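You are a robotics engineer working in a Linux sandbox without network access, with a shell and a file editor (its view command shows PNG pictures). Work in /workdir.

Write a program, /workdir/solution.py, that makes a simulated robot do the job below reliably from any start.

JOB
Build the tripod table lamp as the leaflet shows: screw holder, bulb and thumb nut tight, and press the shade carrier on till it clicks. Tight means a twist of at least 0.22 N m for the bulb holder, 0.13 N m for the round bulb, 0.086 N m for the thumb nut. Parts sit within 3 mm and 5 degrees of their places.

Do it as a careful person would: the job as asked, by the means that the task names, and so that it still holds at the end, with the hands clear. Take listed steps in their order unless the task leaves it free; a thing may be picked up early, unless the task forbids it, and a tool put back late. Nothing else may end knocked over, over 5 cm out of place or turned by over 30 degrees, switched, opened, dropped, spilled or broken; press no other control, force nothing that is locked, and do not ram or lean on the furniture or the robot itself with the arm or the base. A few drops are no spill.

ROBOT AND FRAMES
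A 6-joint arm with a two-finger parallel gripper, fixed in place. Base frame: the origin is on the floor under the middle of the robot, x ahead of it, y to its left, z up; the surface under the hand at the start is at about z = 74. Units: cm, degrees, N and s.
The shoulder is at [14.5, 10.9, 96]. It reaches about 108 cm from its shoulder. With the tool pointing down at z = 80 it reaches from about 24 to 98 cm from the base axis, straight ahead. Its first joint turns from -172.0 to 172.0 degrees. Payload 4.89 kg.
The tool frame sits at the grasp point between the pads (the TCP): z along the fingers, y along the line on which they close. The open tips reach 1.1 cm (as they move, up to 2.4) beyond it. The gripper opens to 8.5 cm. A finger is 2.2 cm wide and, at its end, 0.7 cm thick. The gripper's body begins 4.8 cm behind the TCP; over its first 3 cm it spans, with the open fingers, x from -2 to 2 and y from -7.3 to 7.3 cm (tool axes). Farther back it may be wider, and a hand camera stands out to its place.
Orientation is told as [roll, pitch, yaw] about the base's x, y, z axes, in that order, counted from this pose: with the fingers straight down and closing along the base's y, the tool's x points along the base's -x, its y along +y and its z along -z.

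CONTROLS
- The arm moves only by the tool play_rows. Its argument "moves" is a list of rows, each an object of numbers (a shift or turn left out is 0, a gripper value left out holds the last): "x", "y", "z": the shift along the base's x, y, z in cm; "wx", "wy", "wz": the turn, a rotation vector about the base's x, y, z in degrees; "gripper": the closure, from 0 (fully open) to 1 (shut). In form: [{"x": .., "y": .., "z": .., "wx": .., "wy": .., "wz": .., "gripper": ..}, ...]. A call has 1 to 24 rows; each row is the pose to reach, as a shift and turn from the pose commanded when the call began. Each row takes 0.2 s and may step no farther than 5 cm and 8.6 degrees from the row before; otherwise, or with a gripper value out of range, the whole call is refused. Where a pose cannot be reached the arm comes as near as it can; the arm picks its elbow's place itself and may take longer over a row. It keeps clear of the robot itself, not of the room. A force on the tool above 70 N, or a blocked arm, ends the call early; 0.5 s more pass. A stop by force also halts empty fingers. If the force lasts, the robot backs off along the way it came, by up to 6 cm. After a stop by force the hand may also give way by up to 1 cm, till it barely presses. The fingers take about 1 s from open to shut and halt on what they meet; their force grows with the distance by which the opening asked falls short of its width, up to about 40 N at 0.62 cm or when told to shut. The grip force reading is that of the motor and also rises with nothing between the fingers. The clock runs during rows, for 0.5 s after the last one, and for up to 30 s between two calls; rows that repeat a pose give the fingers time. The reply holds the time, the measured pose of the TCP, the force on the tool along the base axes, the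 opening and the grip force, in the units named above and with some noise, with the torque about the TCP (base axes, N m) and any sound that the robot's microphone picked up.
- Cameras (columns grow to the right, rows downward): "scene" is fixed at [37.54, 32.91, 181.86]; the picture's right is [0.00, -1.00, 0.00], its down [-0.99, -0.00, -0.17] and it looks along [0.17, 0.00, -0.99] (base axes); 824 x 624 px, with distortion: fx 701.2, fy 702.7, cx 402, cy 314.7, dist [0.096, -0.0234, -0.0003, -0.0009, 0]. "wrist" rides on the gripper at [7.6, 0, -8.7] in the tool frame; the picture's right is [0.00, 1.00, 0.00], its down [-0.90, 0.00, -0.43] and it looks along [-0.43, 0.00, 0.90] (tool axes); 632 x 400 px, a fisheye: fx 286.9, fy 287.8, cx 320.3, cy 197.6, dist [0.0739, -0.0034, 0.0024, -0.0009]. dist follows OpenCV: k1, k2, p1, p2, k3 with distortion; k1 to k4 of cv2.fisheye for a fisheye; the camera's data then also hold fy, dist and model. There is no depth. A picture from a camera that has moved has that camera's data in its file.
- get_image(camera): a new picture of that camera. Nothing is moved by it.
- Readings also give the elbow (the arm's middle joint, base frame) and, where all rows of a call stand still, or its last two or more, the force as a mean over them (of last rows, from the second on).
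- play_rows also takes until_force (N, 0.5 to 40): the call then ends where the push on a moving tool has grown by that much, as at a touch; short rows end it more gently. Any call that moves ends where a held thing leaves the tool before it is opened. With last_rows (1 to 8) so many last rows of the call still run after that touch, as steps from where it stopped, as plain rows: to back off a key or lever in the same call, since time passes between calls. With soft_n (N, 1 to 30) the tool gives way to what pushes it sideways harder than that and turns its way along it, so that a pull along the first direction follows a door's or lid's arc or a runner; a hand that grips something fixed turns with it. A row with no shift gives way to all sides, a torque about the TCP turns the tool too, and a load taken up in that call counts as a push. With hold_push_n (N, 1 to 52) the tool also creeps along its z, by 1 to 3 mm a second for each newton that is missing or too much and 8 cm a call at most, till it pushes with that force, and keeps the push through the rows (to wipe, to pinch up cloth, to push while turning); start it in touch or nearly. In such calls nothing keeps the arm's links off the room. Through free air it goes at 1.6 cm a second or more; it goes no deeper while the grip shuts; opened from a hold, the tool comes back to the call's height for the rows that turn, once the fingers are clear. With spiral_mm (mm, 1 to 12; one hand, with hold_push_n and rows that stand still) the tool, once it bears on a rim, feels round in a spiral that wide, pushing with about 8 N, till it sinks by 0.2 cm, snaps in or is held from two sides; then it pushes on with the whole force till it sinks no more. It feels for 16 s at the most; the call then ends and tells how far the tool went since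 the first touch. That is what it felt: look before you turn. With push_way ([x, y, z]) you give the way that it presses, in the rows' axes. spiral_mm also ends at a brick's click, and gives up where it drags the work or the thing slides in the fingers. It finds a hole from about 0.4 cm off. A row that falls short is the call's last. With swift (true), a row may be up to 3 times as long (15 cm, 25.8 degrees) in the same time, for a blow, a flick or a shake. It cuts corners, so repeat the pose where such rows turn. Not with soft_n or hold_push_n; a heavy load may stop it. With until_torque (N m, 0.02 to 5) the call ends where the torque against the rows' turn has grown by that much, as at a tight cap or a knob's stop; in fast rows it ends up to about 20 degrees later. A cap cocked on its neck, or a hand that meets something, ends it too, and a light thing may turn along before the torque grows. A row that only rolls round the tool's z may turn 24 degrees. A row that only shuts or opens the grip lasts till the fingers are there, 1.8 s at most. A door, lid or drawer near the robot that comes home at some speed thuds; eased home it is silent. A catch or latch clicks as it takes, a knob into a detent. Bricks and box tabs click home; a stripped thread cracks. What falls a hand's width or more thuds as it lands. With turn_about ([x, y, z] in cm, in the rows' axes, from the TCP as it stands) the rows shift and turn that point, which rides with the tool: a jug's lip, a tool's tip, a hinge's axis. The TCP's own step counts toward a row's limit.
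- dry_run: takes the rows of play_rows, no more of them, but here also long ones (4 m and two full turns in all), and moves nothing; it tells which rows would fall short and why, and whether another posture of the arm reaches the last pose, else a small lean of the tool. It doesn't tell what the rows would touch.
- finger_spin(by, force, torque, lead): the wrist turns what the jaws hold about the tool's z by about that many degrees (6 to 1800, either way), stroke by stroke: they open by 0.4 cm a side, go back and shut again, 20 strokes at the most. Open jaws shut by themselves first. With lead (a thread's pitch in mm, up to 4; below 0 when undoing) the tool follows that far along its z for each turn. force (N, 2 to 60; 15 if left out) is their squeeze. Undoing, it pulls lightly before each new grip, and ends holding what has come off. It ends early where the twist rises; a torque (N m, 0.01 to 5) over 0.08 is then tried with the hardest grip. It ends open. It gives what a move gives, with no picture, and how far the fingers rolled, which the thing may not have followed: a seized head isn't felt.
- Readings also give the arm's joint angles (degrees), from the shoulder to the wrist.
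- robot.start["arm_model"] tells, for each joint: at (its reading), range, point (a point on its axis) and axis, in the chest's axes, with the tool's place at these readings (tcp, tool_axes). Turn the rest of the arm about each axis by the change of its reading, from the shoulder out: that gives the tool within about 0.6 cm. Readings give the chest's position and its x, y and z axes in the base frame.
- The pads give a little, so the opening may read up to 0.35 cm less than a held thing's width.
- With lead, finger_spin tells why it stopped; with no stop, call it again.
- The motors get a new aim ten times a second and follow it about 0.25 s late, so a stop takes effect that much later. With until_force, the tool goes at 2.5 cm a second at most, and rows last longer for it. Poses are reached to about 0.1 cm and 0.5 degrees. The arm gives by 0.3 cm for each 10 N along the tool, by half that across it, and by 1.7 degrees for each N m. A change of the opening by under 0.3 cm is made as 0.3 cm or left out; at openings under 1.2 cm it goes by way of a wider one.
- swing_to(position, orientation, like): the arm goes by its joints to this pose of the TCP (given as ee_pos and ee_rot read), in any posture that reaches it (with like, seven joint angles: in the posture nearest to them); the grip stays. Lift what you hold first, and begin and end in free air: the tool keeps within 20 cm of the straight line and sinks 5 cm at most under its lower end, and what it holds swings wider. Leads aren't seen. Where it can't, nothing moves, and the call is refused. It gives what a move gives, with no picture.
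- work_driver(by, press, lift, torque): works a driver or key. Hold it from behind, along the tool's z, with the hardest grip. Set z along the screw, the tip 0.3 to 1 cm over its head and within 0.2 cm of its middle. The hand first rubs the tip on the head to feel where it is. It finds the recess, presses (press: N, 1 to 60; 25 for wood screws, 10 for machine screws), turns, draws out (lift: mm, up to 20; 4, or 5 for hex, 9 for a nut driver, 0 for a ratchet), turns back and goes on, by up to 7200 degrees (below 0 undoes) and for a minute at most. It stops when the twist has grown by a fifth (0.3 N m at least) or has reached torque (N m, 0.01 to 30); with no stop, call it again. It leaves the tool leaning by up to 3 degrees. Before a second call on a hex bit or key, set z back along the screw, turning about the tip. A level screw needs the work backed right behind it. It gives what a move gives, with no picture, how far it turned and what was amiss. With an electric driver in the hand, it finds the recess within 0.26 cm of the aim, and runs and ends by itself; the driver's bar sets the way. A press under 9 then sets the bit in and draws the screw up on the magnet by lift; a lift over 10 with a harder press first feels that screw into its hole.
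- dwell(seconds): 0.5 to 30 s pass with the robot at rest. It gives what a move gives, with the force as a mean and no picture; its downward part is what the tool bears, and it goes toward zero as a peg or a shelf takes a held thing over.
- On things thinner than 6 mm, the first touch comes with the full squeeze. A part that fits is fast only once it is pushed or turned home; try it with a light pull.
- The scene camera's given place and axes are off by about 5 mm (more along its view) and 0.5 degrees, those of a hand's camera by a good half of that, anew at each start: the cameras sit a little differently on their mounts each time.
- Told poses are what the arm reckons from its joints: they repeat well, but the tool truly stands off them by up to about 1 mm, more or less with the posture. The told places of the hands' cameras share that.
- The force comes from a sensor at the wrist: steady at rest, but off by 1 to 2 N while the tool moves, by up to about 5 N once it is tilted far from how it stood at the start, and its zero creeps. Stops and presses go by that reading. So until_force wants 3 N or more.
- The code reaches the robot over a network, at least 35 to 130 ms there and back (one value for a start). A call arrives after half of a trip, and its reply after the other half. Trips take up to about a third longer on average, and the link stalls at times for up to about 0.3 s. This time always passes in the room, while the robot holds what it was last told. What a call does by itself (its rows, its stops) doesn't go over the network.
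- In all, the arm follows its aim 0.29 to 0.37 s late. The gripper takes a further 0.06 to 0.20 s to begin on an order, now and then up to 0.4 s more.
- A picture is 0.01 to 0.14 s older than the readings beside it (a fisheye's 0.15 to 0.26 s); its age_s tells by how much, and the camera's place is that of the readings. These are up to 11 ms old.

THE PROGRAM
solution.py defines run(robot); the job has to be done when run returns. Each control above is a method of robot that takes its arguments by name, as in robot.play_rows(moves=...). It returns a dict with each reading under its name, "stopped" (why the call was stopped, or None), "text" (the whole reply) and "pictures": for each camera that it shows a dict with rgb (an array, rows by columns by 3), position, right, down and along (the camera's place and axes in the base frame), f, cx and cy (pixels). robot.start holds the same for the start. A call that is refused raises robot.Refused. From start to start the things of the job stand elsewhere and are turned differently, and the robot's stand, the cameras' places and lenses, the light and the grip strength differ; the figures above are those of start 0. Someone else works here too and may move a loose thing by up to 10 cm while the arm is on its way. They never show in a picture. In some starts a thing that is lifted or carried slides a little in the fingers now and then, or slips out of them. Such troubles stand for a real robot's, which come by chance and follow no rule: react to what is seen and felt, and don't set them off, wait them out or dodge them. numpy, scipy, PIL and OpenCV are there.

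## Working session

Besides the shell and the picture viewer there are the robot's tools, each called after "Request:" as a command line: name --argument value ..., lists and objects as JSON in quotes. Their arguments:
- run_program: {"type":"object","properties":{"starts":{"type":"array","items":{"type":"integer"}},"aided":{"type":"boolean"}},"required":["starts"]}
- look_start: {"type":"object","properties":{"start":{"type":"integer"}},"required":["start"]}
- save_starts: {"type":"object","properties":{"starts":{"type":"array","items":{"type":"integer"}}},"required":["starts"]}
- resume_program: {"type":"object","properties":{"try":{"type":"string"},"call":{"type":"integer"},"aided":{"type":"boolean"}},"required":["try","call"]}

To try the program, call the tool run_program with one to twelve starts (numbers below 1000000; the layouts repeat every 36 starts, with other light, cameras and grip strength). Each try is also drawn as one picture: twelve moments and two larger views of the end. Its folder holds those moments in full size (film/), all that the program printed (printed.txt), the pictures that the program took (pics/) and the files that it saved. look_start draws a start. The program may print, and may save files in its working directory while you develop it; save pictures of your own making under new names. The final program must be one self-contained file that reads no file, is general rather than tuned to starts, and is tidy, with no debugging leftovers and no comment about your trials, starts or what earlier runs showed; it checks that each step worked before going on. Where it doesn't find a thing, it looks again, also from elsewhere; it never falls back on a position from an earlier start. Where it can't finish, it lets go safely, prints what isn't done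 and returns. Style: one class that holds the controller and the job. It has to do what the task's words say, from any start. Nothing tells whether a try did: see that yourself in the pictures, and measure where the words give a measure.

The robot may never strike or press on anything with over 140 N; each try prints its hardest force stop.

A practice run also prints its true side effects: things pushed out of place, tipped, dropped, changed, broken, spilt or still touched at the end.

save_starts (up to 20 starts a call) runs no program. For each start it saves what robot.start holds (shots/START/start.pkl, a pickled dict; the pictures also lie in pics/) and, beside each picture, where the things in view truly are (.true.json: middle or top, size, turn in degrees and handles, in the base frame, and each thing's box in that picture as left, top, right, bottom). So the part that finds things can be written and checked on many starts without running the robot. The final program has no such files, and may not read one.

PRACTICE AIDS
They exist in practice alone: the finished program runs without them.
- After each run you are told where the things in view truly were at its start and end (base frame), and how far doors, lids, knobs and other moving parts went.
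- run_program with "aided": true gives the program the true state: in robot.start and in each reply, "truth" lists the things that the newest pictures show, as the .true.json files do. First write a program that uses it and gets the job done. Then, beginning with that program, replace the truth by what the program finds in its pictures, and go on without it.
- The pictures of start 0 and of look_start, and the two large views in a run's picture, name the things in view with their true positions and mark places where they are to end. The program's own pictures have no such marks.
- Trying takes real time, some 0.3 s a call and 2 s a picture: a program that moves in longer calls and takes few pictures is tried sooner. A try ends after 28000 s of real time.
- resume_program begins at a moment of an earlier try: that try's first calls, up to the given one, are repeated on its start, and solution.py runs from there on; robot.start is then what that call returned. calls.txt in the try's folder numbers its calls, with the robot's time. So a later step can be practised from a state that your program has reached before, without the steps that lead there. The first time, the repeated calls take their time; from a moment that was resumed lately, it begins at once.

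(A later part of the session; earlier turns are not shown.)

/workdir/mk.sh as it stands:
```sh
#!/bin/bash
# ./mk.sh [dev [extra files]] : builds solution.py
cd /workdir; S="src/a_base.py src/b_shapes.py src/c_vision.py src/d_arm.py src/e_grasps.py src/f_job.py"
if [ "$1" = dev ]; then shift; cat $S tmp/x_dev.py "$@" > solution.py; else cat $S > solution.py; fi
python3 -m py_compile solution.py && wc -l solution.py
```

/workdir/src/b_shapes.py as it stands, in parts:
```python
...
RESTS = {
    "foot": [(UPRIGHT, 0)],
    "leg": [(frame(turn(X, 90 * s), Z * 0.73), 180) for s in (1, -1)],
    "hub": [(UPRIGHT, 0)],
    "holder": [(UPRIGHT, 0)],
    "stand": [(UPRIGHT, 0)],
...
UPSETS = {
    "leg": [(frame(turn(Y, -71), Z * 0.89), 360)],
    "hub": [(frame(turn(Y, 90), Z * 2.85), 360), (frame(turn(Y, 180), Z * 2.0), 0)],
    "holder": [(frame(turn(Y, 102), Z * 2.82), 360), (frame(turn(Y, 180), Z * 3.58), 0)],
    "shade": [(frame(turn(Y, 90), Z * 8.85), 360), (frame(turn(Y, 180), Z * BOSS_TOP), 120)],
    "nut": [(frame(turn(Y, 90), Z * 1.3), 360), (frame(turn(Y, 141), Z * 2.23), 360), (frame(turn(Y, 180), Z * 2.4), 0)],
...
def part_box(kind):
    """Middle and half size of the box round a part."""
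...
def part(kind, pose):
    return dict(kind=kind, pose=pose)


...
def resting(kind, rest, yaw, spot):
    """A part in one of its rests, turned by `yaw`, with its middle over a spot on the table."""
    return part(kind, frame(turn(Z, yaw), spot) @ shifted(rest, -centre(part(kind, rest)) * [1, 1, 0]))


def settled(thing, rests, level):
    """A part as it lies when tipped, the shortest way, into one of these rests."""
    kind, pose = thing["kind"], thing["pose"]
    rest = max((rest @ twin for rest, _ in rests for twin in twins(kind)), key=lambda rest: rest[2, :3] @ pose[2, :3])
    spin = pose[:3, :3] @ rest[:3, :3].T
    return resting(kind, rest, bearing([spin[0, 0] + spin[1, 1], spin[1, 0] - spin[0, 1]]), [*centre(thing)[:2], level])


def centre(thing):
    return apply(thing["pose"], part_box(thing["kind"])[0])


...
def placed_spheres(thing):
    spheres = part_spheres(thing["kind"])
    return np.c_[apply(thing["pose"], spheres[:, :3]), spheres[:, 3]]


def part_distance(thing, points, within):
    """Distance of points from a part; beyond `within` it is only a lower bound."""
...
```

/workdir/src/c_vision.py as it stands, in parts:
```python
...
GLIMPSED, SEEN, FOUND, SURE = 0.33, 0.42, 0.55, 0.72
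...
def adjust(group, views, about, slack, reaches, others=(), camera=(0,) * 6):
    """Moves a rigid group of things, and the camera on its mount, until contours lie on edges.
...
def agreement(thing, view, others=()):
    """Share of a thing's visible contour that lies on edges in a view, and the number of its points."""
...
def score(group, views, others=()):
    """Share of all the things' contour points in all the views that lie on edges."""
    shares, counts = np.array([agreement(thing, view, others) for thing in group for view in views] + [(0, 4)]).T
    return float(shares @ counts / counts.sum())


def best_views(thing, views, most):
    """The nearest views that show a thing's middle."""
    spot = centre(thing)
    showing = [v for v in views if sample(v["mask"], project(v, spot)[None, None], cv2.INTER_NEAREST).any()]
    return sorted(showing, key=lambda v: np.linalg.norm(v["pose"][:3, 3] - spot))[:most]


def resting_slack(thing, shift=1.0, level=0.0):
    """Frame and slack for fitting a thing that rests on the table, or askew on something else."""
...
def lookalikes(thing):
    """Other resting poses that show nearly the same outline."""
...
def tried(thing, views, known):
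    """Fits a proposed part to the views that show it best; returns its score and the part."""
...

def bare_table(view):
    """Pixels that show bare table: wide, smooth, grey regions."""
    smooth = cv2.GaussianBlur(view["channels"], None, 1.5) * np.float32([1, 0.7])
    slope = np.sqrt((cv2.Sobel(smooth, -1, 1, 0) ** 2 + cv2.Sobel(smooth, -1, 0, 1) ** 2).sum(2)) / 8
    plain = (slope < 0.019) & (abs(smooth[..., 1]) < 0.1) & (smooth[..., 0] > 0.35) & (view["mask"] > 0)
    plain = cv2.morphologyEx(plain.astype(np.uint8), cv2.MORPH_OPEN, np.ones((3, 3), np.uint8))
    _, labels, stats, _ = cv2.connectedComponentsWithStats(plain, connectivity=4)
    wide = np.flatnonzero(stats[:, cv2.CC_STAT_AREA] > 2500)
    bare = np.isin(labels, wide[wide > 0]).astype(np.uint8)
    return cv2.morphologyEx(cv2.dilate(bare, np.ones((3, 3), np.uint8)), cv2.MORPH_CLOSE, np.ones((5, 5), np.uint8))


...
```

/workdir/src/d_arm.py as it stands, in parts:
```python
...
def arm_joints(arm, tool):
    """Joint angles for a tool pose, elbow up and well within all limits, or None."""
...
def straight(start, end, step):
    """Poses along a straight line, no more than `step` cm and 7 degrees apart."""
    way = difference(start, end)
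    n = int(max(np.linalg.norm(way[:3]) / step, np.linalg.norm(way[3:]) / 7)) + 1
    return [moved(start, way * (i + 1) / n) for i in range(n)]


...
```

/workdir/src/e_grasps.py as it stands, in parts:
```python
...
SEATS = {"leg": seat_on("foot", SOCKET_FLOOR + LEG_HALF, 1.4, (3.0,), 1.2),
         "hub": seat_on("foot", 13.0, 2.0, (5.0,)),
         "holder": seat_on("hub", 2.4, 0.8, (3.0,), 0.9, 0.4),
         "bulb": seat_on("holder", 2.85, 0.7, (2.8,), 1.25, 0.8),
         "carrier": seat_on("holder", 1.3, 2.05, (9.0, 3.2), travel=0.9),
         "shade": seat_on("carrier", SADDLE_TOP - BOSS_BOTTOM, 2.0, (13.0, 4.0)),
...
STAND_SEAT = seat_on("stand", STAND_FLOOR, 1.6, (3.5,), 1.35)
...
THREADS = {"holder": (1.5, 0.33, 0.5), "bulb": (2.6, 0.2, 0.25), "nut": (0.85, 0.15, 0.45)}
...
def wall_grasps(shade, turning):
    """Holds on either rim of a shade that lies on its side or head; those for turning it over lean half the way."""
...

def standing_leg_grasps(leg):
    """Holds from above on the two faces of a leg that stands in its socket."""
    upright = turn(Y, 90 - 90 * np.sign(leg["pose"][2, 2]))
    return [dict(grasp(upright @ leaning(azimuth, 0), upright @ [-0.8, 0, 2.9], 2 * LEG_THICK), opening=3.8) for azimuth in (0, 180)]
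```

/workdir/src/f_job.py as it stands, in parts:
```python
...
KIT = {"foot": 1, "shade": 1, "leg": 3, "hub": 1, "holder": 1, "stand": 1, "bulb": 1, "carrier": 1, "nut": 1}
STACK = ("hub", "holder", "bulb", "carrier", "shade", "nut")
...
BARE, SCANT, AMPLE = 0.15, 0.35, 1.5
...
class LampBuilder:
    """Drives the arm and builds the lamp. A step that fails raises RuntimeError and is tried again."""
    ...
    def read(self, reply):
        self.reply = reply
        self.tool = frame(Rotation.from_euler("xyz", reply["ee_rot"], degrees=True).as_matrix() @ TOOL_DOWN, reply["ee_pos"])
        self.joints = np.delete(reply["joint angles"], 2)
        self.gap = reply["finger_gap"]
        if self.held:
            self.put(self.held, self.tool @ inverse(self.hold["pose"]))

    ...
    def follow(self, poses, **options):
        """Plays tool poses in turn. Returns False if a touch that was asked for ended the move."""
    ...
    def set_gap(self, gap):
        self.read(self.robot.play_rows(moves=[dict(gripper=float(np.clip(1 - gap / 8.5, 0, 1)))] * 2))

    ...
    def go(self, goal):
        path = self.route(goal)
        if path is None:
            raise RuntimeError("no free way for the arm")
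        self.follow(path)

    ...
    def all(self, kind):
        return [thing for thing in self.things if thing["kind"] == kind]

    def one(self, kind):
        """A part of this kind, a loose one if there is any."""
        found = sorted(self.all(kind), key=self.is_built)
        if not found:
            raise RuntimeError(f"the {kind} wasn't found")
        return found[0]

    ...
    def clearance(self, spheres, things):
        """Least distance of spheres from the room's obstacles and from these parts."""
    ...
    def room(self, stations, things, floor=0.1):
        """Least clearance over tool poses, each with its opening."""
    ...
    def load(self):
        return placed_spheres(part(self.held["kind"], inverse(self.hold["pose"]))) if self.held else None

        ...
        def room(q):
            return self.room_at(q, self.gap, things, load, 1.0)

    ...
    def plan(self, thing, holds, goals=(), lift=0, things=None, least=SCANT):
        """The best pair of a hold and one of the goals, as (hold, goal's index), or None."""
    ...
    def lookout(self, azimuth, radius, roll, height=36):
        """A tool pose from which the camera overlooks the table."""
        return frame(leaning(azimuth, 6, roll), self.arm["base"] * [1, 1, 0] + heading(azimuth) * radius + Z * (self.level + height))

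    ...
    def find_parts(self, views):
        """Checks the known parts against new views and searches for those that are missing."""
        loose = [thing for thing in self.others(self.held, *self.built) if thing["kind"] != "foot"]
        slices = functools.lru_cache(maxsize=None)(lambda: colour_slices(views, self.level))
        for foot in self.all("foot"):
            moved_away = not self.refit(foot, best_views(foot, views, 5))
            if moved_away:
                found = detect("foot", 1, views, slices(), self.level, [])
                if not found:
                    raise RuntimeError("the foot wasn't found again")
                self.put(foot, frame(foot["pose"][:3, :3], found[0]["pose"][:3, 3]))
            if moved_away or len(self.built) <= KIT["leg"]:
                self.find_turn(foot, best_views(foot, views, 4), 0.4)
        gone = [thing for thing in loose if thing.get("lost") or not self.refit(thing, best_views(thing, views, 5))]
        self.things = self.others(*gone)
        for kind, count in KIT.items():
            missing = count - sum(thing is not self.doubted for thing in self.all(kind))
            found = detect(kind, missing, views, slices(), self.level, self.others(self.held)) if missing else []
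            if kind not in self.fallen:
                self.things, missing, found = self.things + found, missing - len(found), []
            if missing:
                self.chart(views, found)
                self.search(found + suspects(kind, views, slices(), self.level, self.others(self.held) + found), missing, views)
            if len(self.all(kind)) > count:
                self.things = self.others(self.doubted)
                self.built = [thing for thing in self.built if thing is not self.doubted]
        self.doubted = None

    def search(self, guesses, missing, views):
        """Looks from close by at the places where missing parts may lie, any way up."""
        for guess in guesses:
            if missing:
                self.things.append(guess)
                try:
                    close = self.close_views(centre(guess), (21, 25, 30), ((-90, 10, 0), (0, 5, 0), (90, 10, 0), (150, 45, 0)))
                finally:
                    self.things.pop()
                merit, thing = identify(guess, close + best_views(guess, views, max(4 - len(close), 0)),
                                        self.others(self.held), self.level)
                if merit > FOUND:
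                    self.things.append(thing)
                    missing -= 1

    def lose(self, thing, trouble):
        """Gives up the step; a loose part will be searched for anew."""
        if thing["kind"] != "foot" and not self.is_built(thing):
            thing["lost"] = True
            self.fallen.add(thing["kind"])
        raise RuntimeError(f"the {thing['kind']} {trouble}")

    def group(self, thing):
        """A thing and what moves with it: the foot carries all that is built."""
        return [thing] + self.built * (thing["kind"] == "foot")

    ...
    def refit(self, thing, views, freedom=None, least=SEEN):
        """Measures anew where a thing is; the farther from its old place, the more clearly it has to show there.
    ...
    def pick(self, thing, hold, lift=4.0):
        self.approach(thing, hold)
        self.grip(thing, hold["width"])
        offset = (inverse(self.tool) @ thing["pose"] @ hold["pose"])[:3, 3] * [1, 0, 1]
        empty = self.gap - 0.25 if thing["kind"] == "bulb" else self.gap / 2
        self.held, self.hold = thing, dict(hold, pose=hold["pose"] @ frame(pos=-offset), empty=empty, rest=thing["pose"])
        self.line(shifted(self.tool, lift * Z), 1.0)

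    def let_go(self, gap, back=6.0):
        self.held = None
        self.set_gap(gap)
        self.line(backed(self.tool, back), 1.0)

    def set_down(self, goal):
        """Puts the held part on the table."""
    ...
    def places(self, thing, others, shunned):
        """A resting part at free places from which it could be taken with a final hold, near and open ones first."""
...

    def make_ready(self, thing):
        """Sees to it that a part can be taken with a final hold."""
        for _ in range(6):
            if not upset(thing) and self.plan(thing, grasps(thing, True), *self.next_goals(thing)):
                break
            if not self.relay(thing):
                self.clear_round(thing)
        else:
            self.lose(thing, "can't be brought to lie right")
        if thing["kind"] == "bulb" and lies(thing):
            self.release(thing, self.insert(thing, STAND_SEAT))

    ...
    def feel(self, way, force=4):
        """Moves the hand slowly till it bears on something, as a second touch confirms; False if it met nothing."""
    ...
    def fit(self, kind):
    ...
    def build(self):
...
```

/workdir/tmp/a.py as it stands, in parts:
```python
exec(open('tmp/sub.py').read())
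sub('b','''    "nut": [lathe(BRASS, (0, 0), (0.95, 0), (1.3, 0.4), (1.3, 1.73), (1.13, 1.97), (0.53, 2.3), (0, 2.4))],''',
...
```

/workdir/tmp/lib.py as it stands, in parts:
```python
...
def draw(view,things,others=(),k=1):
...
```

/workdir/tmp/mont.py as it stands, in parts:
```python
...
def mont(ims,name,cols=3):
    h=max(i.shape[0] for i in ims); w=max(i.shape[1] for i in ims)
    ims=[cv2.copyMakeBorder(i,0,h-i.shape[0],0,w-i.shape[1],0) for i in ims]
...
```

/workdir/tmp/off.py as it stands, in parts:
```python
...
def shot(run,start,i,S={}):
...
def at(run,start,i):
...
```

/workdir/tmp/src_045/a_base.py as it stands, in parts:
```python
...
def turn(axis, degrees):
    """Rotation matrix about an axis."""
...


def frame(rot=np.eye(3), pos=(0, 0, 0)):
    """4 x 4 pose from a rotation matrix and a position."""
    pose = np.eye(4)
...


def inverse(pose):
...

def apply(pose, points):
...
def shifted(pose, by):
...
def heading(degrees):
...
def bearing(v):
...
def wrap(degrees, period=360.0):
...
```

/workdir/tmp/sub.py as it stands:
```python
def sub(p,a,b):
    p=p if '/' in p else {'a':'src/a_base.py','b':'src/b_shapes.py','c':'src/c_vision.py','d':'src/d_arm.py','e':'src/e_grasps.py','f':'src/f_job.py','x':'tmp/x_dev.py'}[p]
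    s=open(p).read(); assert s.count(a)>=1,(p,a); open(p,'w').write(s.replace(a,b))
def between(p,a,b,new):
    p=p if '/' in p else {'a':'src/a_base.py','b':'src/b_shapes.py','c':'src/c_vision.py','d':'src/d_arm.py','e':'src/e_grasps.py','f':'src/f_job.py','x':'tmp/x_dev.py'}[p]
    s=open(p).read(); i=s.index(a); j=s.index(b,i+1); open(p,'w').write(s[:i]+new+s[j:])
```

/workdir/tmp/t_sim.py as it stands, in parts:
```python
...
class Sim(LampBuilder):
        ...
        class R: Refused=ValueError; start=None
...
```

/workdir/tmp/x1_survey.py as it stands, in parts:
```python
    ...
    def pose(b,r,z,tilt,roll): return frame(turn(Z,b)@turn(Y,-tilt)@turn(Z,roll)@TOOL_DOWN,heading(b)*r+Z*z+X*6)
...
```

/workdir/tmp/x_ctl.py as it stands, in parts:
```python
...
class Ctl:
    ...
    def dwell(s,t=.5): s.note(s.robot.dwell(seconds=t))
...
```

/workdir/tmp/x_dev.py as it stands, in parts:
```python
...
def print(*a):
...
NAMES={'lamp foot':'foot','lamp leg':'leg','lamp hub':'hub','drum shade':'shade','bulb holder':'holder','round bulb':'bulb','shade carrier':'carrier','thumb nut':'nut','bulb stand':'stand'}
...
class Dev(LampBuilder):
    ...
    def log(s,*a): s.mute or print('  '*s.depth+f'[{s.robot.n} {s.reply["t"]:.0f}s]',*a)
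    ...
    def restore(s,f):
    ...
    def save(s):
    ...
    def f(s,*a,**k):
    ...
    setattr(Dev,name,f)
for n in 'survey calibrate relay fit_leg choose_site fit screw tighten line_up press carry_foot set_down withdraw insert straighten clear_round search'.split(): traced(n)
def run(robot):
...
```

```bash
cd /workdir && cp -r src tmp/src_0605 && python3 - <<'E'
exec(open('tmp/sub.py').read())
sub('c','''def bare_table(view):''','''def perched(kind, seat, views, known, level):
    """The best fit, with its score, of a part that has fallen onto its seat; the shade may also hang lower round the lamp."""
    poses = [seat]
    for height, azimuth in itertools.product(np.arange(6.7, 24, 3.3), range(0, 360, 45)) if kind == "shade" else ():
        middle = [*seat[:2, 3], level + height] + 1.8 * heading(azimuth)
        poses.append(frame(turn(Z, azimuth) @ turn(Y, 18), middle) @ frame(pos=-part_box(kind)[0]))
    things = [dict(part(kind, pose), askew=True) for pose in poses]
    for thing in things[1:]:
        adjust([thing], best_views(thing, views, 5), *resting_slack(thing, 2), (2, 1.4, 1), known)
    _, best = max((tried(thing, views, known) for thing in things), key=lambda trial: trial[0])
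    return max((tried(dict(best, pose=pose), views, known) for pose in [best["pose"], *lookalikes(best)]), key=lambda trial: trial[0])


def bare_table(view):''')
sub('e','''def standing_leg_grasps(leg):''','''def way_off(pose, foot):
    """Poses by which a shade comes up off the lamp, tilted, with the stem midway between two spokes, boss and wall."""
    gate = frame(pos=(-4.85, 0, 9.5))
    stem = apply(inverse(pose), [*foot[:2, 3], apply(pose, 9.5 * Z)[2]])
    gate = frame(turn(Z, 120 * round((bearing(stem) - 180) / 120))) @ gate
    rot, first = turn(Z, bearing((pose @ gate)[:3, 0])) @ turn(Y, 15), (pose @ gate)[2, 3] - foot[2, 3] + 0.8
    return [frame(rot, foot[:3, 3] + Z * height) @ inverse(gate) for height in np.linspace(max(first, 13.2), 42.5, 8)]


def standing_leg_grasps(leg):''')
sub('f','''        loose = [thing for thing in self.others(self.held, *self.built) if thing["kind"] != "foot"]
''','''        self.things = [thing for thing in self.things if not thing.get("lost")]
        loose = [thing for thing in self.others(self.held, *self.built) if thing["kind"] != "foot"]
        self.search_lamp(views)
''')
sub('f','''        gone = [thing for thing in loose if thing.get("lost") or not self.refit(thing, best_views(thing, views, 5))]
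        self.things = self.others(*gone)
''','''        self.things = self.others(*(thing for thing in loose if not self.refit(thing, best_views(thing, views, 5))))
''')
sub('f','''    def search(self, guesses, missing, views):''','''    def search_lamp(self, views):
        """Looks for the part that is due, if it is missing, on the lamp. One that stands on its thread may stay there."""
        for count, kind in enumerate(STACK, KIT["leg"]):
            if count == len(self.built) and not self.all(kind):
                seat = self.one(SEATS[kind].base)["pose"] @ frame(pos=Z * SEATS[kind].height)
                merit, thing = perched(kind, seat, views, self.things, self.level)
                if merit > FOUND:
                    self.things.append(thing)
                    self.built += [thing] * (kind in THREADS)
                return

    def search(self, guesses, missing, views):''')
sub('f','''    def make_ready(self, thing):
        """Sees to it that a part can be taken with a final hold."""
''','''    def take_off(self, shade):
        """Lifts a shade that has fallen round the lamp by its wall, and puts it on the table."""
        others, way = self.others(shade), way_off(shade["pose"], self.one("foot")["pose"])
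        holds = [hold for hold in wall_grasps(shade, False)
                 if self.room([(pose @ hold["pose"], hold["width"]) for pose in way], others) > BARE]
        for place in itertools.islice(self.places(settled(shade, RESTS["shade"], self.level), others, ()), 120):
            choice = self.plan(shade, holds, [place], 4, least=BARE)
            if choice:
                self.pick(shade, choice[0], 0)
                start, self.hold["rest"] = self.tool, place
                if self.follow([pose @ self.hold["pose"] for pose in way], until_force=7):
                    return self.set_down(place)
                self.feel(start[:3, 3] - self.tool[:3, 3])
                self.let_go(choice[0]["opening"])
                break
        self.lose(shade, "doesn't come off the lamp")

    def make_ready(self, thing):
        """Sees to it that a part can be taken with a final hold."""
        offset = centre(thing) - self.one("foot")["pose"][:3, 3]
        if thing["kind"] == "shade" and np.hypot(*offset[:2]) < 8 and offset[2] < 19.5:
            self.take_off(thing)
''')
E
cat > tmp/t_perch.py <<'E'
exec(open('tmp/off.py').read())
for run,st,a,b in [('073',123,1,99),('074',123,1,99),('075',123,1,99),('076',123,1,99),('072',131,178,190)]:
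    N=len(pickle.load(open(f'runs/{run}_start{st}/shots.pkl','rb'))); b=min(b,N)
    s,v=at(run,st,b-1); V=[shot(run,st,i)[0] for i in range(a,b)]; s.things=[t for t in s.things if t['kind']!='shade']; t0=time.time()
    s.search_lamp(V); t=s.one('shade'); f=s.one('foot'); T=[u for v in V for u in v['truth'] if 'drum' in u['name']][-1]
    print(run,'%.0fs'%(time.time()-t0),centre(t)-T['centre'],'lamp score %.2f'%score(s.group(f),best_views(f,V,5),s.things),LampBuilder.refit(s,f,best_views(f,V,5)))
    if centre(t)[2]<93.5:
        W=way_off(t['pose'],f['pose']); P=straight(t['pose'],W[0],.4)+W[1:]
        pts=np.vstack([[heading(a)*r+Z*z for a in range(0,360,6)] for r,z in((8.54,0),(8.54,3),(8.54,6),(8.54,10),(1.18,9.14),(1.18,10.58))]+[[heading(a)*r+Z*9.5 for r in np.arange(1,8.6,.3)] for a in (0,120,240)])
        print('   clear',np.array([min(part_distance(u,apply(p,pts),3).min() for u in s.group(f)) for p in [t['pose']]+P])*10, 'floor',min(apply(p,pts)[:,2].min() for p in P))
    t0=time.time(); s.gap=8.5
    try: s.fit('shade'); print('   mock ok',s.ev,'%.0fs'%(time.time()-t0))
    except RuntimeError as e: print('   mock',e)
E
V=1 python3 tmp/t_perch.py
```

```text
073 39s [ 0.  0. -0.] lamp score 0.38 True
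  pick shade [54.3 16.  97.4] tilt 8 room 1.26 [  5.5   7.5  95.2  95.2  93.9 -28.7]
   mock ok [] 1s
074 39s [ 0. -0.  0.] lamp score 0.39 True
  pick shade [53.2 15.6 95.1] tilt 22 room 1.03 [ -2.9 -11.4 126.6 135.3  81.3 -14.4]
   mock ok [] 1s
075 40s [ 0.  -0.   0.1] lamp score 0.38 True
   clear [ 1.9  4.3  4.7  6.6  5.8  7.7 16.9 23.8 30.  30.8 32.6 65.7] floor 74.23126507632803
  pick shade [56.4 17.5 80.8] tilt 10 room 1.82 [ 15.1  19.3 109.4 119.1  93.3 -24.2]
  pick shade [54.  36.  79.3] tilt 0 room 2.44 [ 24.   24.5 103.6 128.1  90.   14.4]
   mock ok [] 2s
076 41s [ 0. -0. -0.] lamp score 0.35 True
   clear [-0.8 -0.1  1.4  2.8  3.8  4.7  5.7  6.7  7.7 16.5 19.7 30.  30.1 30.1 38.2 66.1] floor 76.84033370720296
  pick shade [54.8 17.8 85.2] tilt 28 room 3.00 [ 11.   31.9  85.   98.1 111.5 -47.3]
  pick shade [66.  32.  79.3] tilt 0 room 3.00 [ 16.7  33.6  88.7 122.3  90.    4.9]
   mock ok [] 2s
072 26s [-0.   0.  -0.1] lamp score 0.70 True
  pick shade [56.1 58.  95.2] tilt 8 room 0.83 [ 38.9  33.4  66.2 107.5  89.4  -6.8]
   mock ok [] 1s
```

```bash
cd /workdir && cat > tmp/t_a.py <<'E'
exec(open('tmp/off.py').read())
s,v=at('075',123,9); V=[shot('075',123,i)[0] for i in range(1,10)]; f=s.one('foot')
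T={u['name']:u for v in V for u in v['truth']}
print([ (t['kind'],centre(t)) for t in s.things]); print(T['lamp foot']['centre'])
s.things=[t for t in s.things if t['kind']!='shade']; s.search_lamp(V); B=best_views(f,V,5)
for t in s.group(f): print(t['kind'],['%.2f/%d'%agreement(t,v,s.things) for v in B])
mont([draw(v,s.things,s.things,k=1) for v in B[:4]],'tmp/m.png',2)
E
python3 tmp/t_a.py
```

```text
[('foot', array([54. , 15.8, 82.1])), ('shade', array([ 53.3,  19.7, 108.2])), ('leg', array([57.4, 15.5, 81.6])), ('leg', array([52.1, 13. , 81.6])), ('leg', array([52.6, 18.9, 81.6])), ('hub', array([54. , 15.8, 88. ])), ('holder', array([54. , 15.8, 90.8])), ('stand', array([55.9, -4.4, 75. ])), ('bulb', array([54. , 15.8, 94.4])), ('carrier', array([54. , 15.8, 95.4])), ('nut', array([51.5, 52.3, 75.2]))]
[54.1, 15.9, 82.1]
foot ['0.44/96', '0.56/64', '0.67/89', '0.17/57', '0.57/46']
leg ['0.14/57', '0.09/52', '0.00/0', '0.56/34', '0.57/17']
leg ['0.08/24', '0.07/14', '0.59/30', '0.87/9', '0.00/0']
leg ['0.64/16', '0.82/21', '0.23/45', '0.87/21', '0.50/46']
hub ['0.11/33', '0.09/33', '0.17/24', '0.12/34', '0.15/32']
holder ['0.47/57', '0.34/41', '0.46/43', '0.64/53', '0.39/41']
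bulb ['0.37/56', '0.22/50', '0.23/46', '0.47/47', '0.36/40']
carrier ['0.44/168', '0.22/173', '0.25/154', '0.45/165', '0.53/161']
```

View /workdir/tmp/m.png

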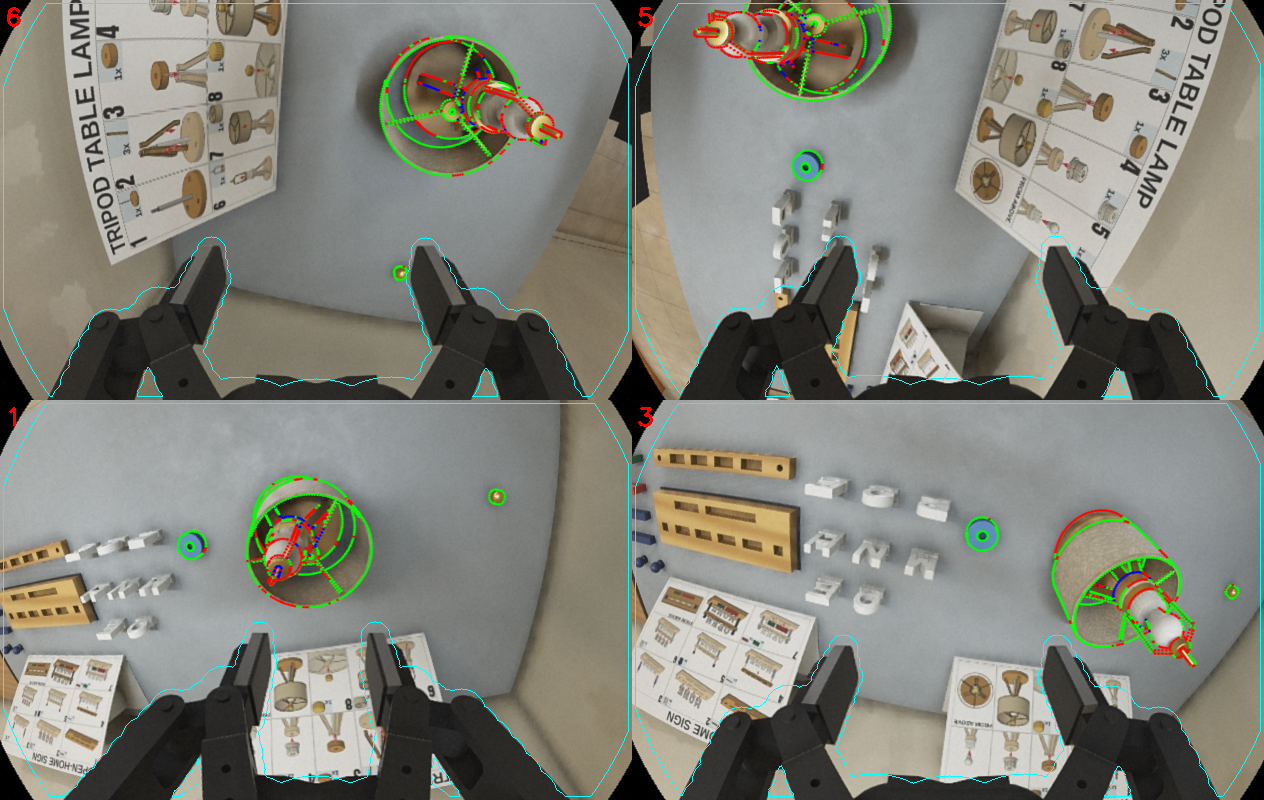

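```bash
cd /workdir && sed -i "s/straighten clear_round search'/straighten clear_round search take_off'/" tmp/x_dev.py && cat > tmp/x_over.py <<'E'
class Over(Dev):
    def lower(s,base,pose,seat):
        k=s.held['kind']
        if seat is STAND_SEAT or not s.plan_drops.get(k): return super().lower(base,pose,seat)
        off,az=s.plan_drops[k].pop(0); t=s.held
        s.go(shifted(base['pose']@pose@s.hold['pose'],seat.looks[0]*Z+off*heading(az)))
        s.set_gap(s.hold['width']+2); s.held=None; s.robot.dwell(seconds=3); s.truth=s.robot.get_image(camera='wrist').get('truth') or s.truth
        T=[u for u in s.truth if NAMES.get(u['name'])==k]
        s.log('DROP over lamp',k,off,az,T and (np.subtract(T[0]['centre'],s.one('foot')['pose'][:3,3]),T[0]['tilt'])); s.lose(t,'was dropped')
def run(robot):
    d=Over(robot)
    try: MAIN(d)
    except Exception: print(traceback.format_exc())
    finally: d.save(); print('real %.0f s cpu %.0f s mem %d MB'%(time.time()-d.t0,time.process_time(),resource.getrusage(0).ru_maxrss/1024))
E
cat > tmp/x_p.py <<'E'
def MAIN(d):
    d.restore('/workdir/runs/071_start123/ck_584.pkl'); d.plan_drops={'shade':[(4,100),(7,60),(1.8,200),(0.9,40)],'nut':[(0.7,0),(3,130),(6,250)]}; d.build()
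E
./mk.sh dev tmp/x_over.py tmp/x_p.py
```

```text
2367 solution.py
```

Request:
resume_program --try "071_start123" --call 584 --aided true

```text
start 123: the program ran to its end; ended at 3299 s after 822 calls; force stops 0; side effects: tl finial on the floor; tl shade was dropped, not set down; tl finial was dropped, not set down; picture: runs/077_start123/film.png
truly, at the start (base frame, cm): lamp foot middle [48.3, 20.9, 82.1], turned -110.0 degrees; lamp leg middle [68.2, 13.0, 74.7], turned -96.0 degrees; lamp leg middle [70.4, 4.7, 74.7], turned -93.0 degrees; lamp leg middle [70.8, -2.7, 74.7], turned -91.0 degrees; lamp hub middle [71.5, 27.4, 75.0], turned -128.0 degrees; drum shade middle [70.2, 54.6, 79.3], turned -106.0 degrees; bulb holder middle [73.0, -12.5, 75.8], turned -73.0 degrees; round bulb middle [43.4, -5.6, 75.5], turned -138.0 degrees; shade carrier middle [55.7, 38.0, 80.0], turned -114.0 degrees; thumb nut middle [51.5, 52.3, 75.2], turned -54.0 degrees; block letter middle [53.0, -12.5, 77.4], turned -90.0 degrees; block letter middle [62.0, -12.5, 77.4], turned -90.0 degrees; block letter middle [53.0, -20.5, 77.4], turned -90.0 degrees; bulb stand middle [56.0, -4.5, 75.0], turned -90.0 degrees; block letter middle [62.0, -20.5, 77.4], turned -90.0 degrees; block letter middle [53.0, -28.5, 77.4], turned -90.0 degrees
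truly, at the end (base frame, cm): lamp foot middle [54.1, 15.9, 82.1], turned -154.0 degrees; lamp leg middle [57.5, 15.7, 81.6], turned 176.0 degrees; lamp leg middle [52.2, 13.2, 81.6], turned -123.0 degrees; lamp leg middle [52.7, 19.0, 81.6], turned 116.0 degrees; lamp hub middle [54.2, 15.9, 88.0], turned -158.0 degrees; drum shade middle [54.1, 16.0, 95.3], turned -154.0 degrees; bulb holder middle [54.1, 15.9, 90.8], turned -94.0 degrees; round bulb middle [54.1, 15.9, 94.4], turned 177.0 degrees; shade carrier middle [54.1, 15.9, 95.4], turned -34.0 degrees
Trouble: the shade was dropped.
Trouble: the shade was dropped.
Trouble: the shade was dropped.
Trouble: the shade was dropped.
Trouble: the nut was dropped.
Trouble: the nut was dropped.
Trouble: the nut can't be reached.
Trouble: the nut can't be reached.
Trouble: the nut can't be reached.
Trouble: the nut wasn't found.
Trouble: the nut can't be reached.
Trouble: the nut can't be reached.
Trouble: the nut can't be reached.
Trouble: the nut wasn't found.
Trouble: the nut can't be reached.
Trouble: the nut wasn't found.
Not done: nut.
real 1108 s cpu 373 s mem 436 MB
```

```bash
cd /workdir; grep -n "DROP\|Trouble\|take_off\|pick \|relay\|set_down\|stop, left\|short\|lamp is\|Not done\|^     shade\|^     nut" runs/077_start123/log.txt | cut -c1-190
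```

```text
3:    [0 1274s] pick shade [70. 55. 74.] cost 0.00 q [ 31.  56.  48. 104.  90. -13.]
7:    [14 1299s] DROP over lamp shade 4 100 (array([2.57, 2.  , 6.81]), 10)
8:Trouble: the shade was dropped.
22:     nut [51.48 52.28 75.2 ] err [-0.02 -0.02  0.  ] tilt 0.0/0
23:     shade [56.63 17.77 80.87] err [ 0.03 -0.03  0.07] tilt 10.4/10 yaw 0.3
26:  [42 1368s] take_off shade
27:    [42 1368s] pick shade [56. 17. 76.] cost 0.03 q [ 16.  21. 107. 118.  94. -17.]
30:    [54 1430s] set_down
36:    [65 1454s] pick shade [68. 30. 74.] cost 0.00 q [ 15.  35.  87. 122.  90.  31.]
39:    [80 1476s] DROP over lamp shade 7 60 (array([ 2.05,  0.84, 14.59]), 10)
40:Trouble: the shade was dropped.
54:     nut [51.47 52.25 75.2 ] err [-0.03 -0.05  0.  ] tilt 0.0/0
55:     shade [56.17 16.83 88.62] err [-0.03  0.03  0.02] tilt 10.3/10 yaw 0.2
58:  [115 1554s] take_off shade
59:    [115 1554s] pick shade [55. 17. 83.] cost 0.03 q [ 13.  17.  99. 106.  90.  -3.]
62:    [127 1612s] set_down
68:    [138 1636s] pick shade [66. 32. 74.] cost 0.00 q [ 17.  34.  89. 122.  90.  31.]
72:    [153 1659s] DROP over lamp shade 1.8 200 (array([-2.04,  0.15, 10.99]), 27)
73:Trouble: the shade was dropped.
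87:     nut [51.48 52.29 75.2 ] err [-0.02 -0.01  0.  ] tilt 0.0/0
88:     shade [52.1  16.16 85.11] err [0.   0.06 0.01] tilt 27.3/27 yaw -3.3
91:  [184 1727s] take_off shade
92:    [184 1727s] pick shade [54. 17. 80.] cost 0.07 q [-11.   3. 128. 136.  84. -24.]
95:    [197 1791s] set_down
101:    [208 1815s] pick shade [40. 30. 74.] cost 0.00 q [ 24.   8. 127. 135.  90.   2.]
105:    [223 1838s] DROP over lamp shade 0.9 40 (array([1.91, 1.77, 6.61]), 10)
106:Trouble: the shade was dropped.
120:     nut [51.48 52.3  75.2 ] err [-0.02 -0.    0.  ] tilt 0.0/0
121:     shade [55.98 17.69 80.7 ] err [-0.02 -0.01  0.  ] tilt 9.8/10 yaw 1.0
124:  [251 1900s] take_off shade
125:    [251 1900s] pick shade [55. 17. 75.] cost 0.04 q [ 16.  19. 110. 121.  95. -21.]
128:    [264 1964s] set_down
134:    [275 1987s] pick shade [56. 36. 74.] cost 0.00 q [ 23.  26. 101. 127.  90.  15.]
149:    [308 2056s] pick nut [51. 52. 74.] cost 0.00 q [ 38.  43.  89. 132.  90.  -2.]
153:    [322 2079s] DROP over lamp nut 0.7 0 (array([14.77,  0.3 ,  1.3 ]), 141)
154:Trouble: the nut was dropped.
168:     shade [54.11 15.94 95.29] err [ 0.01 -0.06 -0.01] tilt 0.5/0 yaw -0.3
169:     nut [68.91 16.22 75.32] err [0.01 0.02 0.02] tilt 141.1/141
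172:  [356 2151s] relay nut
173:    [356 2151s] pick nut [70. 16. 76.] cost 0.09 q [ 3. 49. 74. 98. 90. -1.]
176:    [368 2192s] set_down
180:  [378 2210s] relay nut
181:    [378 2210s] pick nut [63.  0. 76.] cost 0.03 q [-16.  29. 124. 165.  86. -19.]
184:    [388 2225s] set_down
188:  [399 2245s] relay nut
189:    [399 2245s] pick nut [63.  0. 75.] cost 0.60 q [-22.  41. 138. 218.  74. -19.]
192:    [407 2261s] set_down
197:    [418 2282s] pick nut [64. -2. 74.] cost 0.00 q [-15.  32. 110. 142.  90.   1.]
202:    [432 2304s] DROP over lamp nut 3 130 (array([ 41.98, -31.12, -72.73]), 141)
203:Trouble: the nut was dropped.
217:     shade [54.13 15.96 95.29] err [ 0.03 -0.04 -0.01] tilt 0.5/0 yaw -0.3
218:     nut [ 52.03 -51.12  75.31] err [-44.07 -35.92  74.01] tilt 86.3/141
221:  [473 2396s] relay nut
223:Trouble: the nut can't be reached.
237:     shade [54.12 15.95 95.25] err [ 0.02 -0.05 -0.05] tilt 0.5/0 yaw -0.3
238:     nut [ 52.2  -36.73  75.29] err [-43.9  -21.53  73.99] tilt 89.1/141
241:  [510 2488s] relay nut
243:Trouble: the nut can't be reached.
257:     shade [54.11 15.93 95.28] err [ 0.01 -0.07 -0.02] tilt 0.5/0 yaw -0.3
258:     nut [ 52.15 -36.78  75.27] err [-43.95 -21.58  73.97] tilt 87.7/141
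261:  [547 2575s] relay nut
263:Trouble: the nut can't be reached.
277:     shade [54.12 15.95 95.26] err [ 0.02 -0.05 -0.04] tilt 0.5/0 yaw -0.3
280:Trouble: the nut wasn't found.
294:     shade [54.13 15.96 95.27] err [ 0.03 -0.04 -0.03] tilt 0.5/0 yaw -0.3
295:     nut [ 52.12 -51.39  75.2 ] err [-43.98 -36.19  73.9 ] tilt 142.3/141
298:  [620 2758s] relay nut
300:Trouble: the nut can't be reached.
314:     shade [54.13 15.94 95.25] err [ 0.03 -0.06 -0.05] tilt 0.5/0 yaw -0.3
315:     nut [ 58.56 -52.28  76.49] err [-37.54 -37.08  75.19] tilt 117.0/141
318:  [661 2869s] relay nut
320:Trouble: the nut can't be reached.
334:     shade [54.1  15.93 95.28] err [ 0.   -0.07 -0.02] tilt 0.5/0 yaw -0.3
335:     nut [ 51.74 -43.45  76.75] err [-44.36 -28.25  75.45] tilt 80.1/141
338:  [710 2997s] relay nut
340:Trouble: the nut can't be reached.
354:     shade [54.12 15.95 95.27] err [ 0.02 -0.05 -0.03] tilt 0.5/0 yaw -0.3
357:Trouble: the nut wasn't found.
371:     shade [54.13 15.97 95.28] err [ 0.03 -0.03 -0.02] tilt 0.5/0 yaw -0.3
372:     nut [ 51.82 -55.77  76.37] err [-44.28 -40.57  75.07] tilt 81.9/141
375:  [783 3180s] relay nut
377:Trouble: the nut can't be reached.
391:     shade [54.12 15.94 95.27] err [ 0.02 -0.06 -0.03] tilt 0.5/0 yaw -0.3
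394:Trouble: the nut wasn't found.
396:Not done: nut.
```

```bash
cd /workdir; cat tmp/t_chaos.py | cut -c1-240; cat tmp/simall.sh tmp/chaos.sh; nproc
```

```text
# mock: the whole job with one part dropped or moved at a random pick
exec(open('tmp/t_sim.py').read().split("if __name__")[0])
import io,contextlib
class Chaos(Sim):
    def __init__(s,seed,kind=None,how=None):
        super().__init__(seed%36); s.rng=rng=np.random.default_rng(seed)
        s.how=how or rng.choice(['drop','move']); s.kind=kind or rng.choice(['leg','leg','leg','hub','holder','bulb','carrier','carrier','shade','shade','nut','nut']+['foot']*(s.how=='move'))
        s.count=rng.integers(3) if s.kind=='leg' else rng.integers(2) if s.kind=='bulb' and s.how=='drop' else 0
        if s.kind=='foot': s.count=0
    def free(s,u,t):
        c=centre(u); ix=(c[:2]-AREA[0]).astype(int)
        return s.clearance(placed_spheres(u),s.others(*s.group(t)))>-.15 and ndimage.distance_transform_edt(s.table)[tuple(ix)]>1.5
    def pick(s,t,hold,lift=4.0):
        hit=t['kind']==s.kind and s.count==0
        if t['kind']==s.kind: s.count-=1
        if not hit: return super().pick(t,hold,lift)
        rng=s.rng; c=centre(t); kind=t['kind']
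        for _ in range(2000):
            if s.how=='move' and not(kind=='bulb' and not lies(t)):
                u=part(kind,frame(turn(Z,rng.uniform(-30,30)),c+heading(rng.uniform(0,360))*rng.uniform(3,10))@shifted(t['pose'],-c))
            else:
                R=RESTS[kind]*2*(kind!='shade')+UPSETS.get(kind,[]); f=rng.uniform()**2*(s.how=='drop')
                spot=np.r_[((1-f)*c+f*centre(s.one('foot')))[:2]+rng.normal(0,6,2),74]; u=resting(kind,R[rng.integers(len(R))][0],rng.uniform(0,360),spot)
            if s.free(u,t): break
        s.put(t,u['pose']); s.ev.append('<<%s %s t%.0f gap %.1f r %.0f>>'%(s.how,kind,angle(t['pose'][:3,2],Z),s.clearance(placed_spheres(u),s.others(*s.group(t))),np.linalg.norm((centre(t)-s.arm['base'])[:2])))
        raise RuntimeError('chaos')
    def attempt(s,step):
        for k in range(4):
            if k:
                try: s.rise(); s.gap=8.5; s.go(s.lookout(60,50,0,40)); s.put_back()
                except RuntimeError as e: s.ev.append(f'** {e}')
            if Sim.attempt(s,step): return True
            if s.ev[-1]=='** chaos': s.ev.pop()
            elif k and s.ev[-1] in s.ev[:-1]: break
        return False
if __name__=='__main__':
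  for a in sys.argv[1:]:
    a=a.split(','); s=Chaos(int(a[0]),*a[1:]); t0=time.time(); ims=[picture(s)]
    if V: s.build()
    else:
        with contextlib.redirect_stdout(io.StringIO()) as o: s.build()
    print(','.join(a),'OK' if len(s.built)==9 else f'FAIL {len(s.built)}','%.0fs'%(time.time()-t0),'; '.join(s.ev),flush=True)
    if os.environ.get('P'): mont(ims+[picture(s)],'tmp/m.png',2)
#!/bin/bash
cd /workdir; export OMP_NUM_THREADS=1 OPENBLAS_NUM_THREADS=1
echo ${@:-$(seq 0 35)} | tr ' ' '\n' | xargs -P2 -I{} sh -c "timeout ${T:-40} python3 tmp/t_sim.py {} 2>&1 | tail -1 | grep . || echo {} timeout" | sort -n
#!/bin/bash
cd /workdir; export OMP_NUM_THREADS=1 OPENBLAS_NUM_THREADS=1
echo "$@" | tr ' ' '\n' | xargs -P2 -I{} sh -c "timeout ${T:-200} python3 tmp/t_chaos.py {} 2>&1 | tail -1 | grep . || echo {} timeout"
2
```

```bash
cd /workdir && cat > tmp/t_nut.py <<'E'
# mock: nut lying on / beside the foot under the fitted shade, from final states of real runs
exec(open('tmp/off.py').read())
import io,contextlib
rng=np.random.default_rng(int(sys.argv[1]))
for st in map(int,sys.argv[2:]):
  run='071'
  N=len(pickle.load(open(f'runs/{run}_start{st}/shots.pkl','rb')))
  for trial in range(4):
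    s,v=at(run,st,N-1); nut=s.one('nut'); s.built=[t for t in s.built if t is not nut]; s.held=None; f=s.one('foot')
    while True:
        r=rng.uniform(3,12); R=RESTS['nut']+UPSETS['nut']; a=rng.uniform(0,360); k=rng.integers(4)
        u=resting('nut',R[k][0],rng.uniform(0,360),f['pose'][:3,3]+heading(a)*r+Z*(2.4 if r<7 else 0))
        if not 6.8<r<8.8 and s.clearance(placed_spheres(u),s.built)>-.2: break
    nut['pose']=u['pose']; nut['askew']=r<7; s.tool=s.lookout(bearing(f['pose'][:3,3])+25,45,0,42); s.joints=arm_joints(s.arm,s.tool); s.gap=8.5; t0=time.time()
    try: s.fit('nut'); res='ok'
    except RuntimeError as e: res='FAIL '+str(e)
    print(st,'r %.1f az %.0f rest %d'%(r,wrap(a-bearing(f['pose'][:3,3]-s.arm['base'])),k),res,s.ev,'%.0fs'%(time.time()-t0),flush=True)
E
export OMP_NUM_THREADS=1; (timeout 550 python3 tmp/t_nut.py 1 121 122 123 124 > tmp/o1 2>&1 & timeout 550 python3 tmp/t_nut.py 2 125 126 127 128 > tmp/o2 2>&1; wait); cat tmp/o1 tmp/o2
```

```text
121 r 5.8 az 76 rest 0 FAIL the nut can't be reached ['relay nut 0 t0X'] 0s
121 r 5.7 az 87 rest 3 FAIL the nut can't be reached ['relay nut 0 t180X'] 1s
121 r 9.5 az 118 rest 3 ok ['!self', 'relay nut 11 t90', 'relay nut 8 t0'] 8s
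121 r 4.4 az -87 rest 1 FAIL the nut can't be reached ['relay nut 0 t90X'] 0s
122 r 11.3 az -44 rest 2 ok ['relay nut 36 t141', 'relay nut 0 t90', 'relay nut 0 t0'] 37s
122 r 3.6 az 173 rest 2 FAIL the nut can't be reached ['relay nut 0 t141X'] 0s
122 r 10.4 az -172 rest 3 ok ['!self', '!self', '!self', '!self', '!self', '!self', '!self', 'relay nut 5 t90', 'relay nut 2 t0'] 7s
122 r 10.2 az 11 rest 3 FAIL the nut can't be reached ['relay nut 0 t180X'] 1s
123 r 10.7 az -68 rest 3 ok ['relay nut 8 t90', 'relay nut 4 t0'] 4s
123 r 9.5 az -78 rest 3 ok ['relay nut 5 t90', 'relay nut 6 t0'] 6s
123 r 4.4 az 155 rest 1 FAIL the nut can't be reached ['relay nut 0 t90X'] 0s
123 r 11.3 az -81 rest 1 ok ['relay nut 9 t0'] 2s
124 r 5.2 az -156 rest 3 FAIL the nut can't be reached ['relay nut 0 t180X'] 1s
124 r 10.5 az -50 rest 3 ok ['!self', 'relay nut 12 t90', 'relay nut 2 t0'] 4s
124 r 6.4 az 42 rest 3 FAIL the nut can't be reached ['relay nut 0 t180X'] 1s
124 r 4.6 az 70 rest 2 FAIL the nut can't be reached ['relay nut 0 t141X'] 0s
125 r 5.4 az 36 rest 1 FAIL the nut can't be reached ['relay nut 0 t90X'] 0s
125 r 4.4 az 84 rest 2 FAIL the nut can't be reached ['relay nut 0 t141X'] 0s
125 r 11.3 az 98 rest 3 ok ['!self', 'relay nut 25 t180', 'relay nut 2 t90', 'relay nut 0 t0'] 286s
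125 r 4.0 az -34 rest 3 FAIL the nut can't be reached ['relay nut 0 t180X'] 1s
126 r 9.1 az -121 rest 0 ok ['!self', '!self', 'relay nut 7 t0'] 1s
126 r 10.5 az 112 rest 0 ok ['!self', 'relay nut 7 t0'] 2s
126 r 3.3 az -174 rest 2 FAIL the nut can't be reached ['relay nut 0 t141X'] 0s
126 r 10.5 az 72 rest 1 FAIL the nut can't be reached ['relay nut 0 t90X'] 0s
127 r 4.5 az 52 rest 1 FAIL the nut can't be reached ['relay nut 0 t90X'] 0s
127 r 5.7 az -40 rest 2 FAIL the nut can't be reached ['relay nut 0 t141X'] 0s
127 r 3.1 az 93 rest 1 FAIL the nut can't be reached ['relay nut 0 t90X'] 0s
127 r 6.3 az 175 rest 0 FAIL the nut can't be reached ['relay nut 0 t0X'] 0s
128 r 11.7 az -66 rest 2 ok ['!self', '!self', 'relay nut 10 t141', 'relay nut 0 t90', 'relay nut 0 t0'] 5s
128 r 9.9 az -65 rest 0 ok ['!self', '!self', 'relay nut 9 t0'] 1s
128 r 10.1 az -69 rest 3 ok ['!self', '!self', 'relay nut 4 t90', 'relay nut 8 t0'] 23s
128 r 6.5 az 73 rest 1 FAIL the nut can't be reached ['relay nut 0 t90X'] 0s
```

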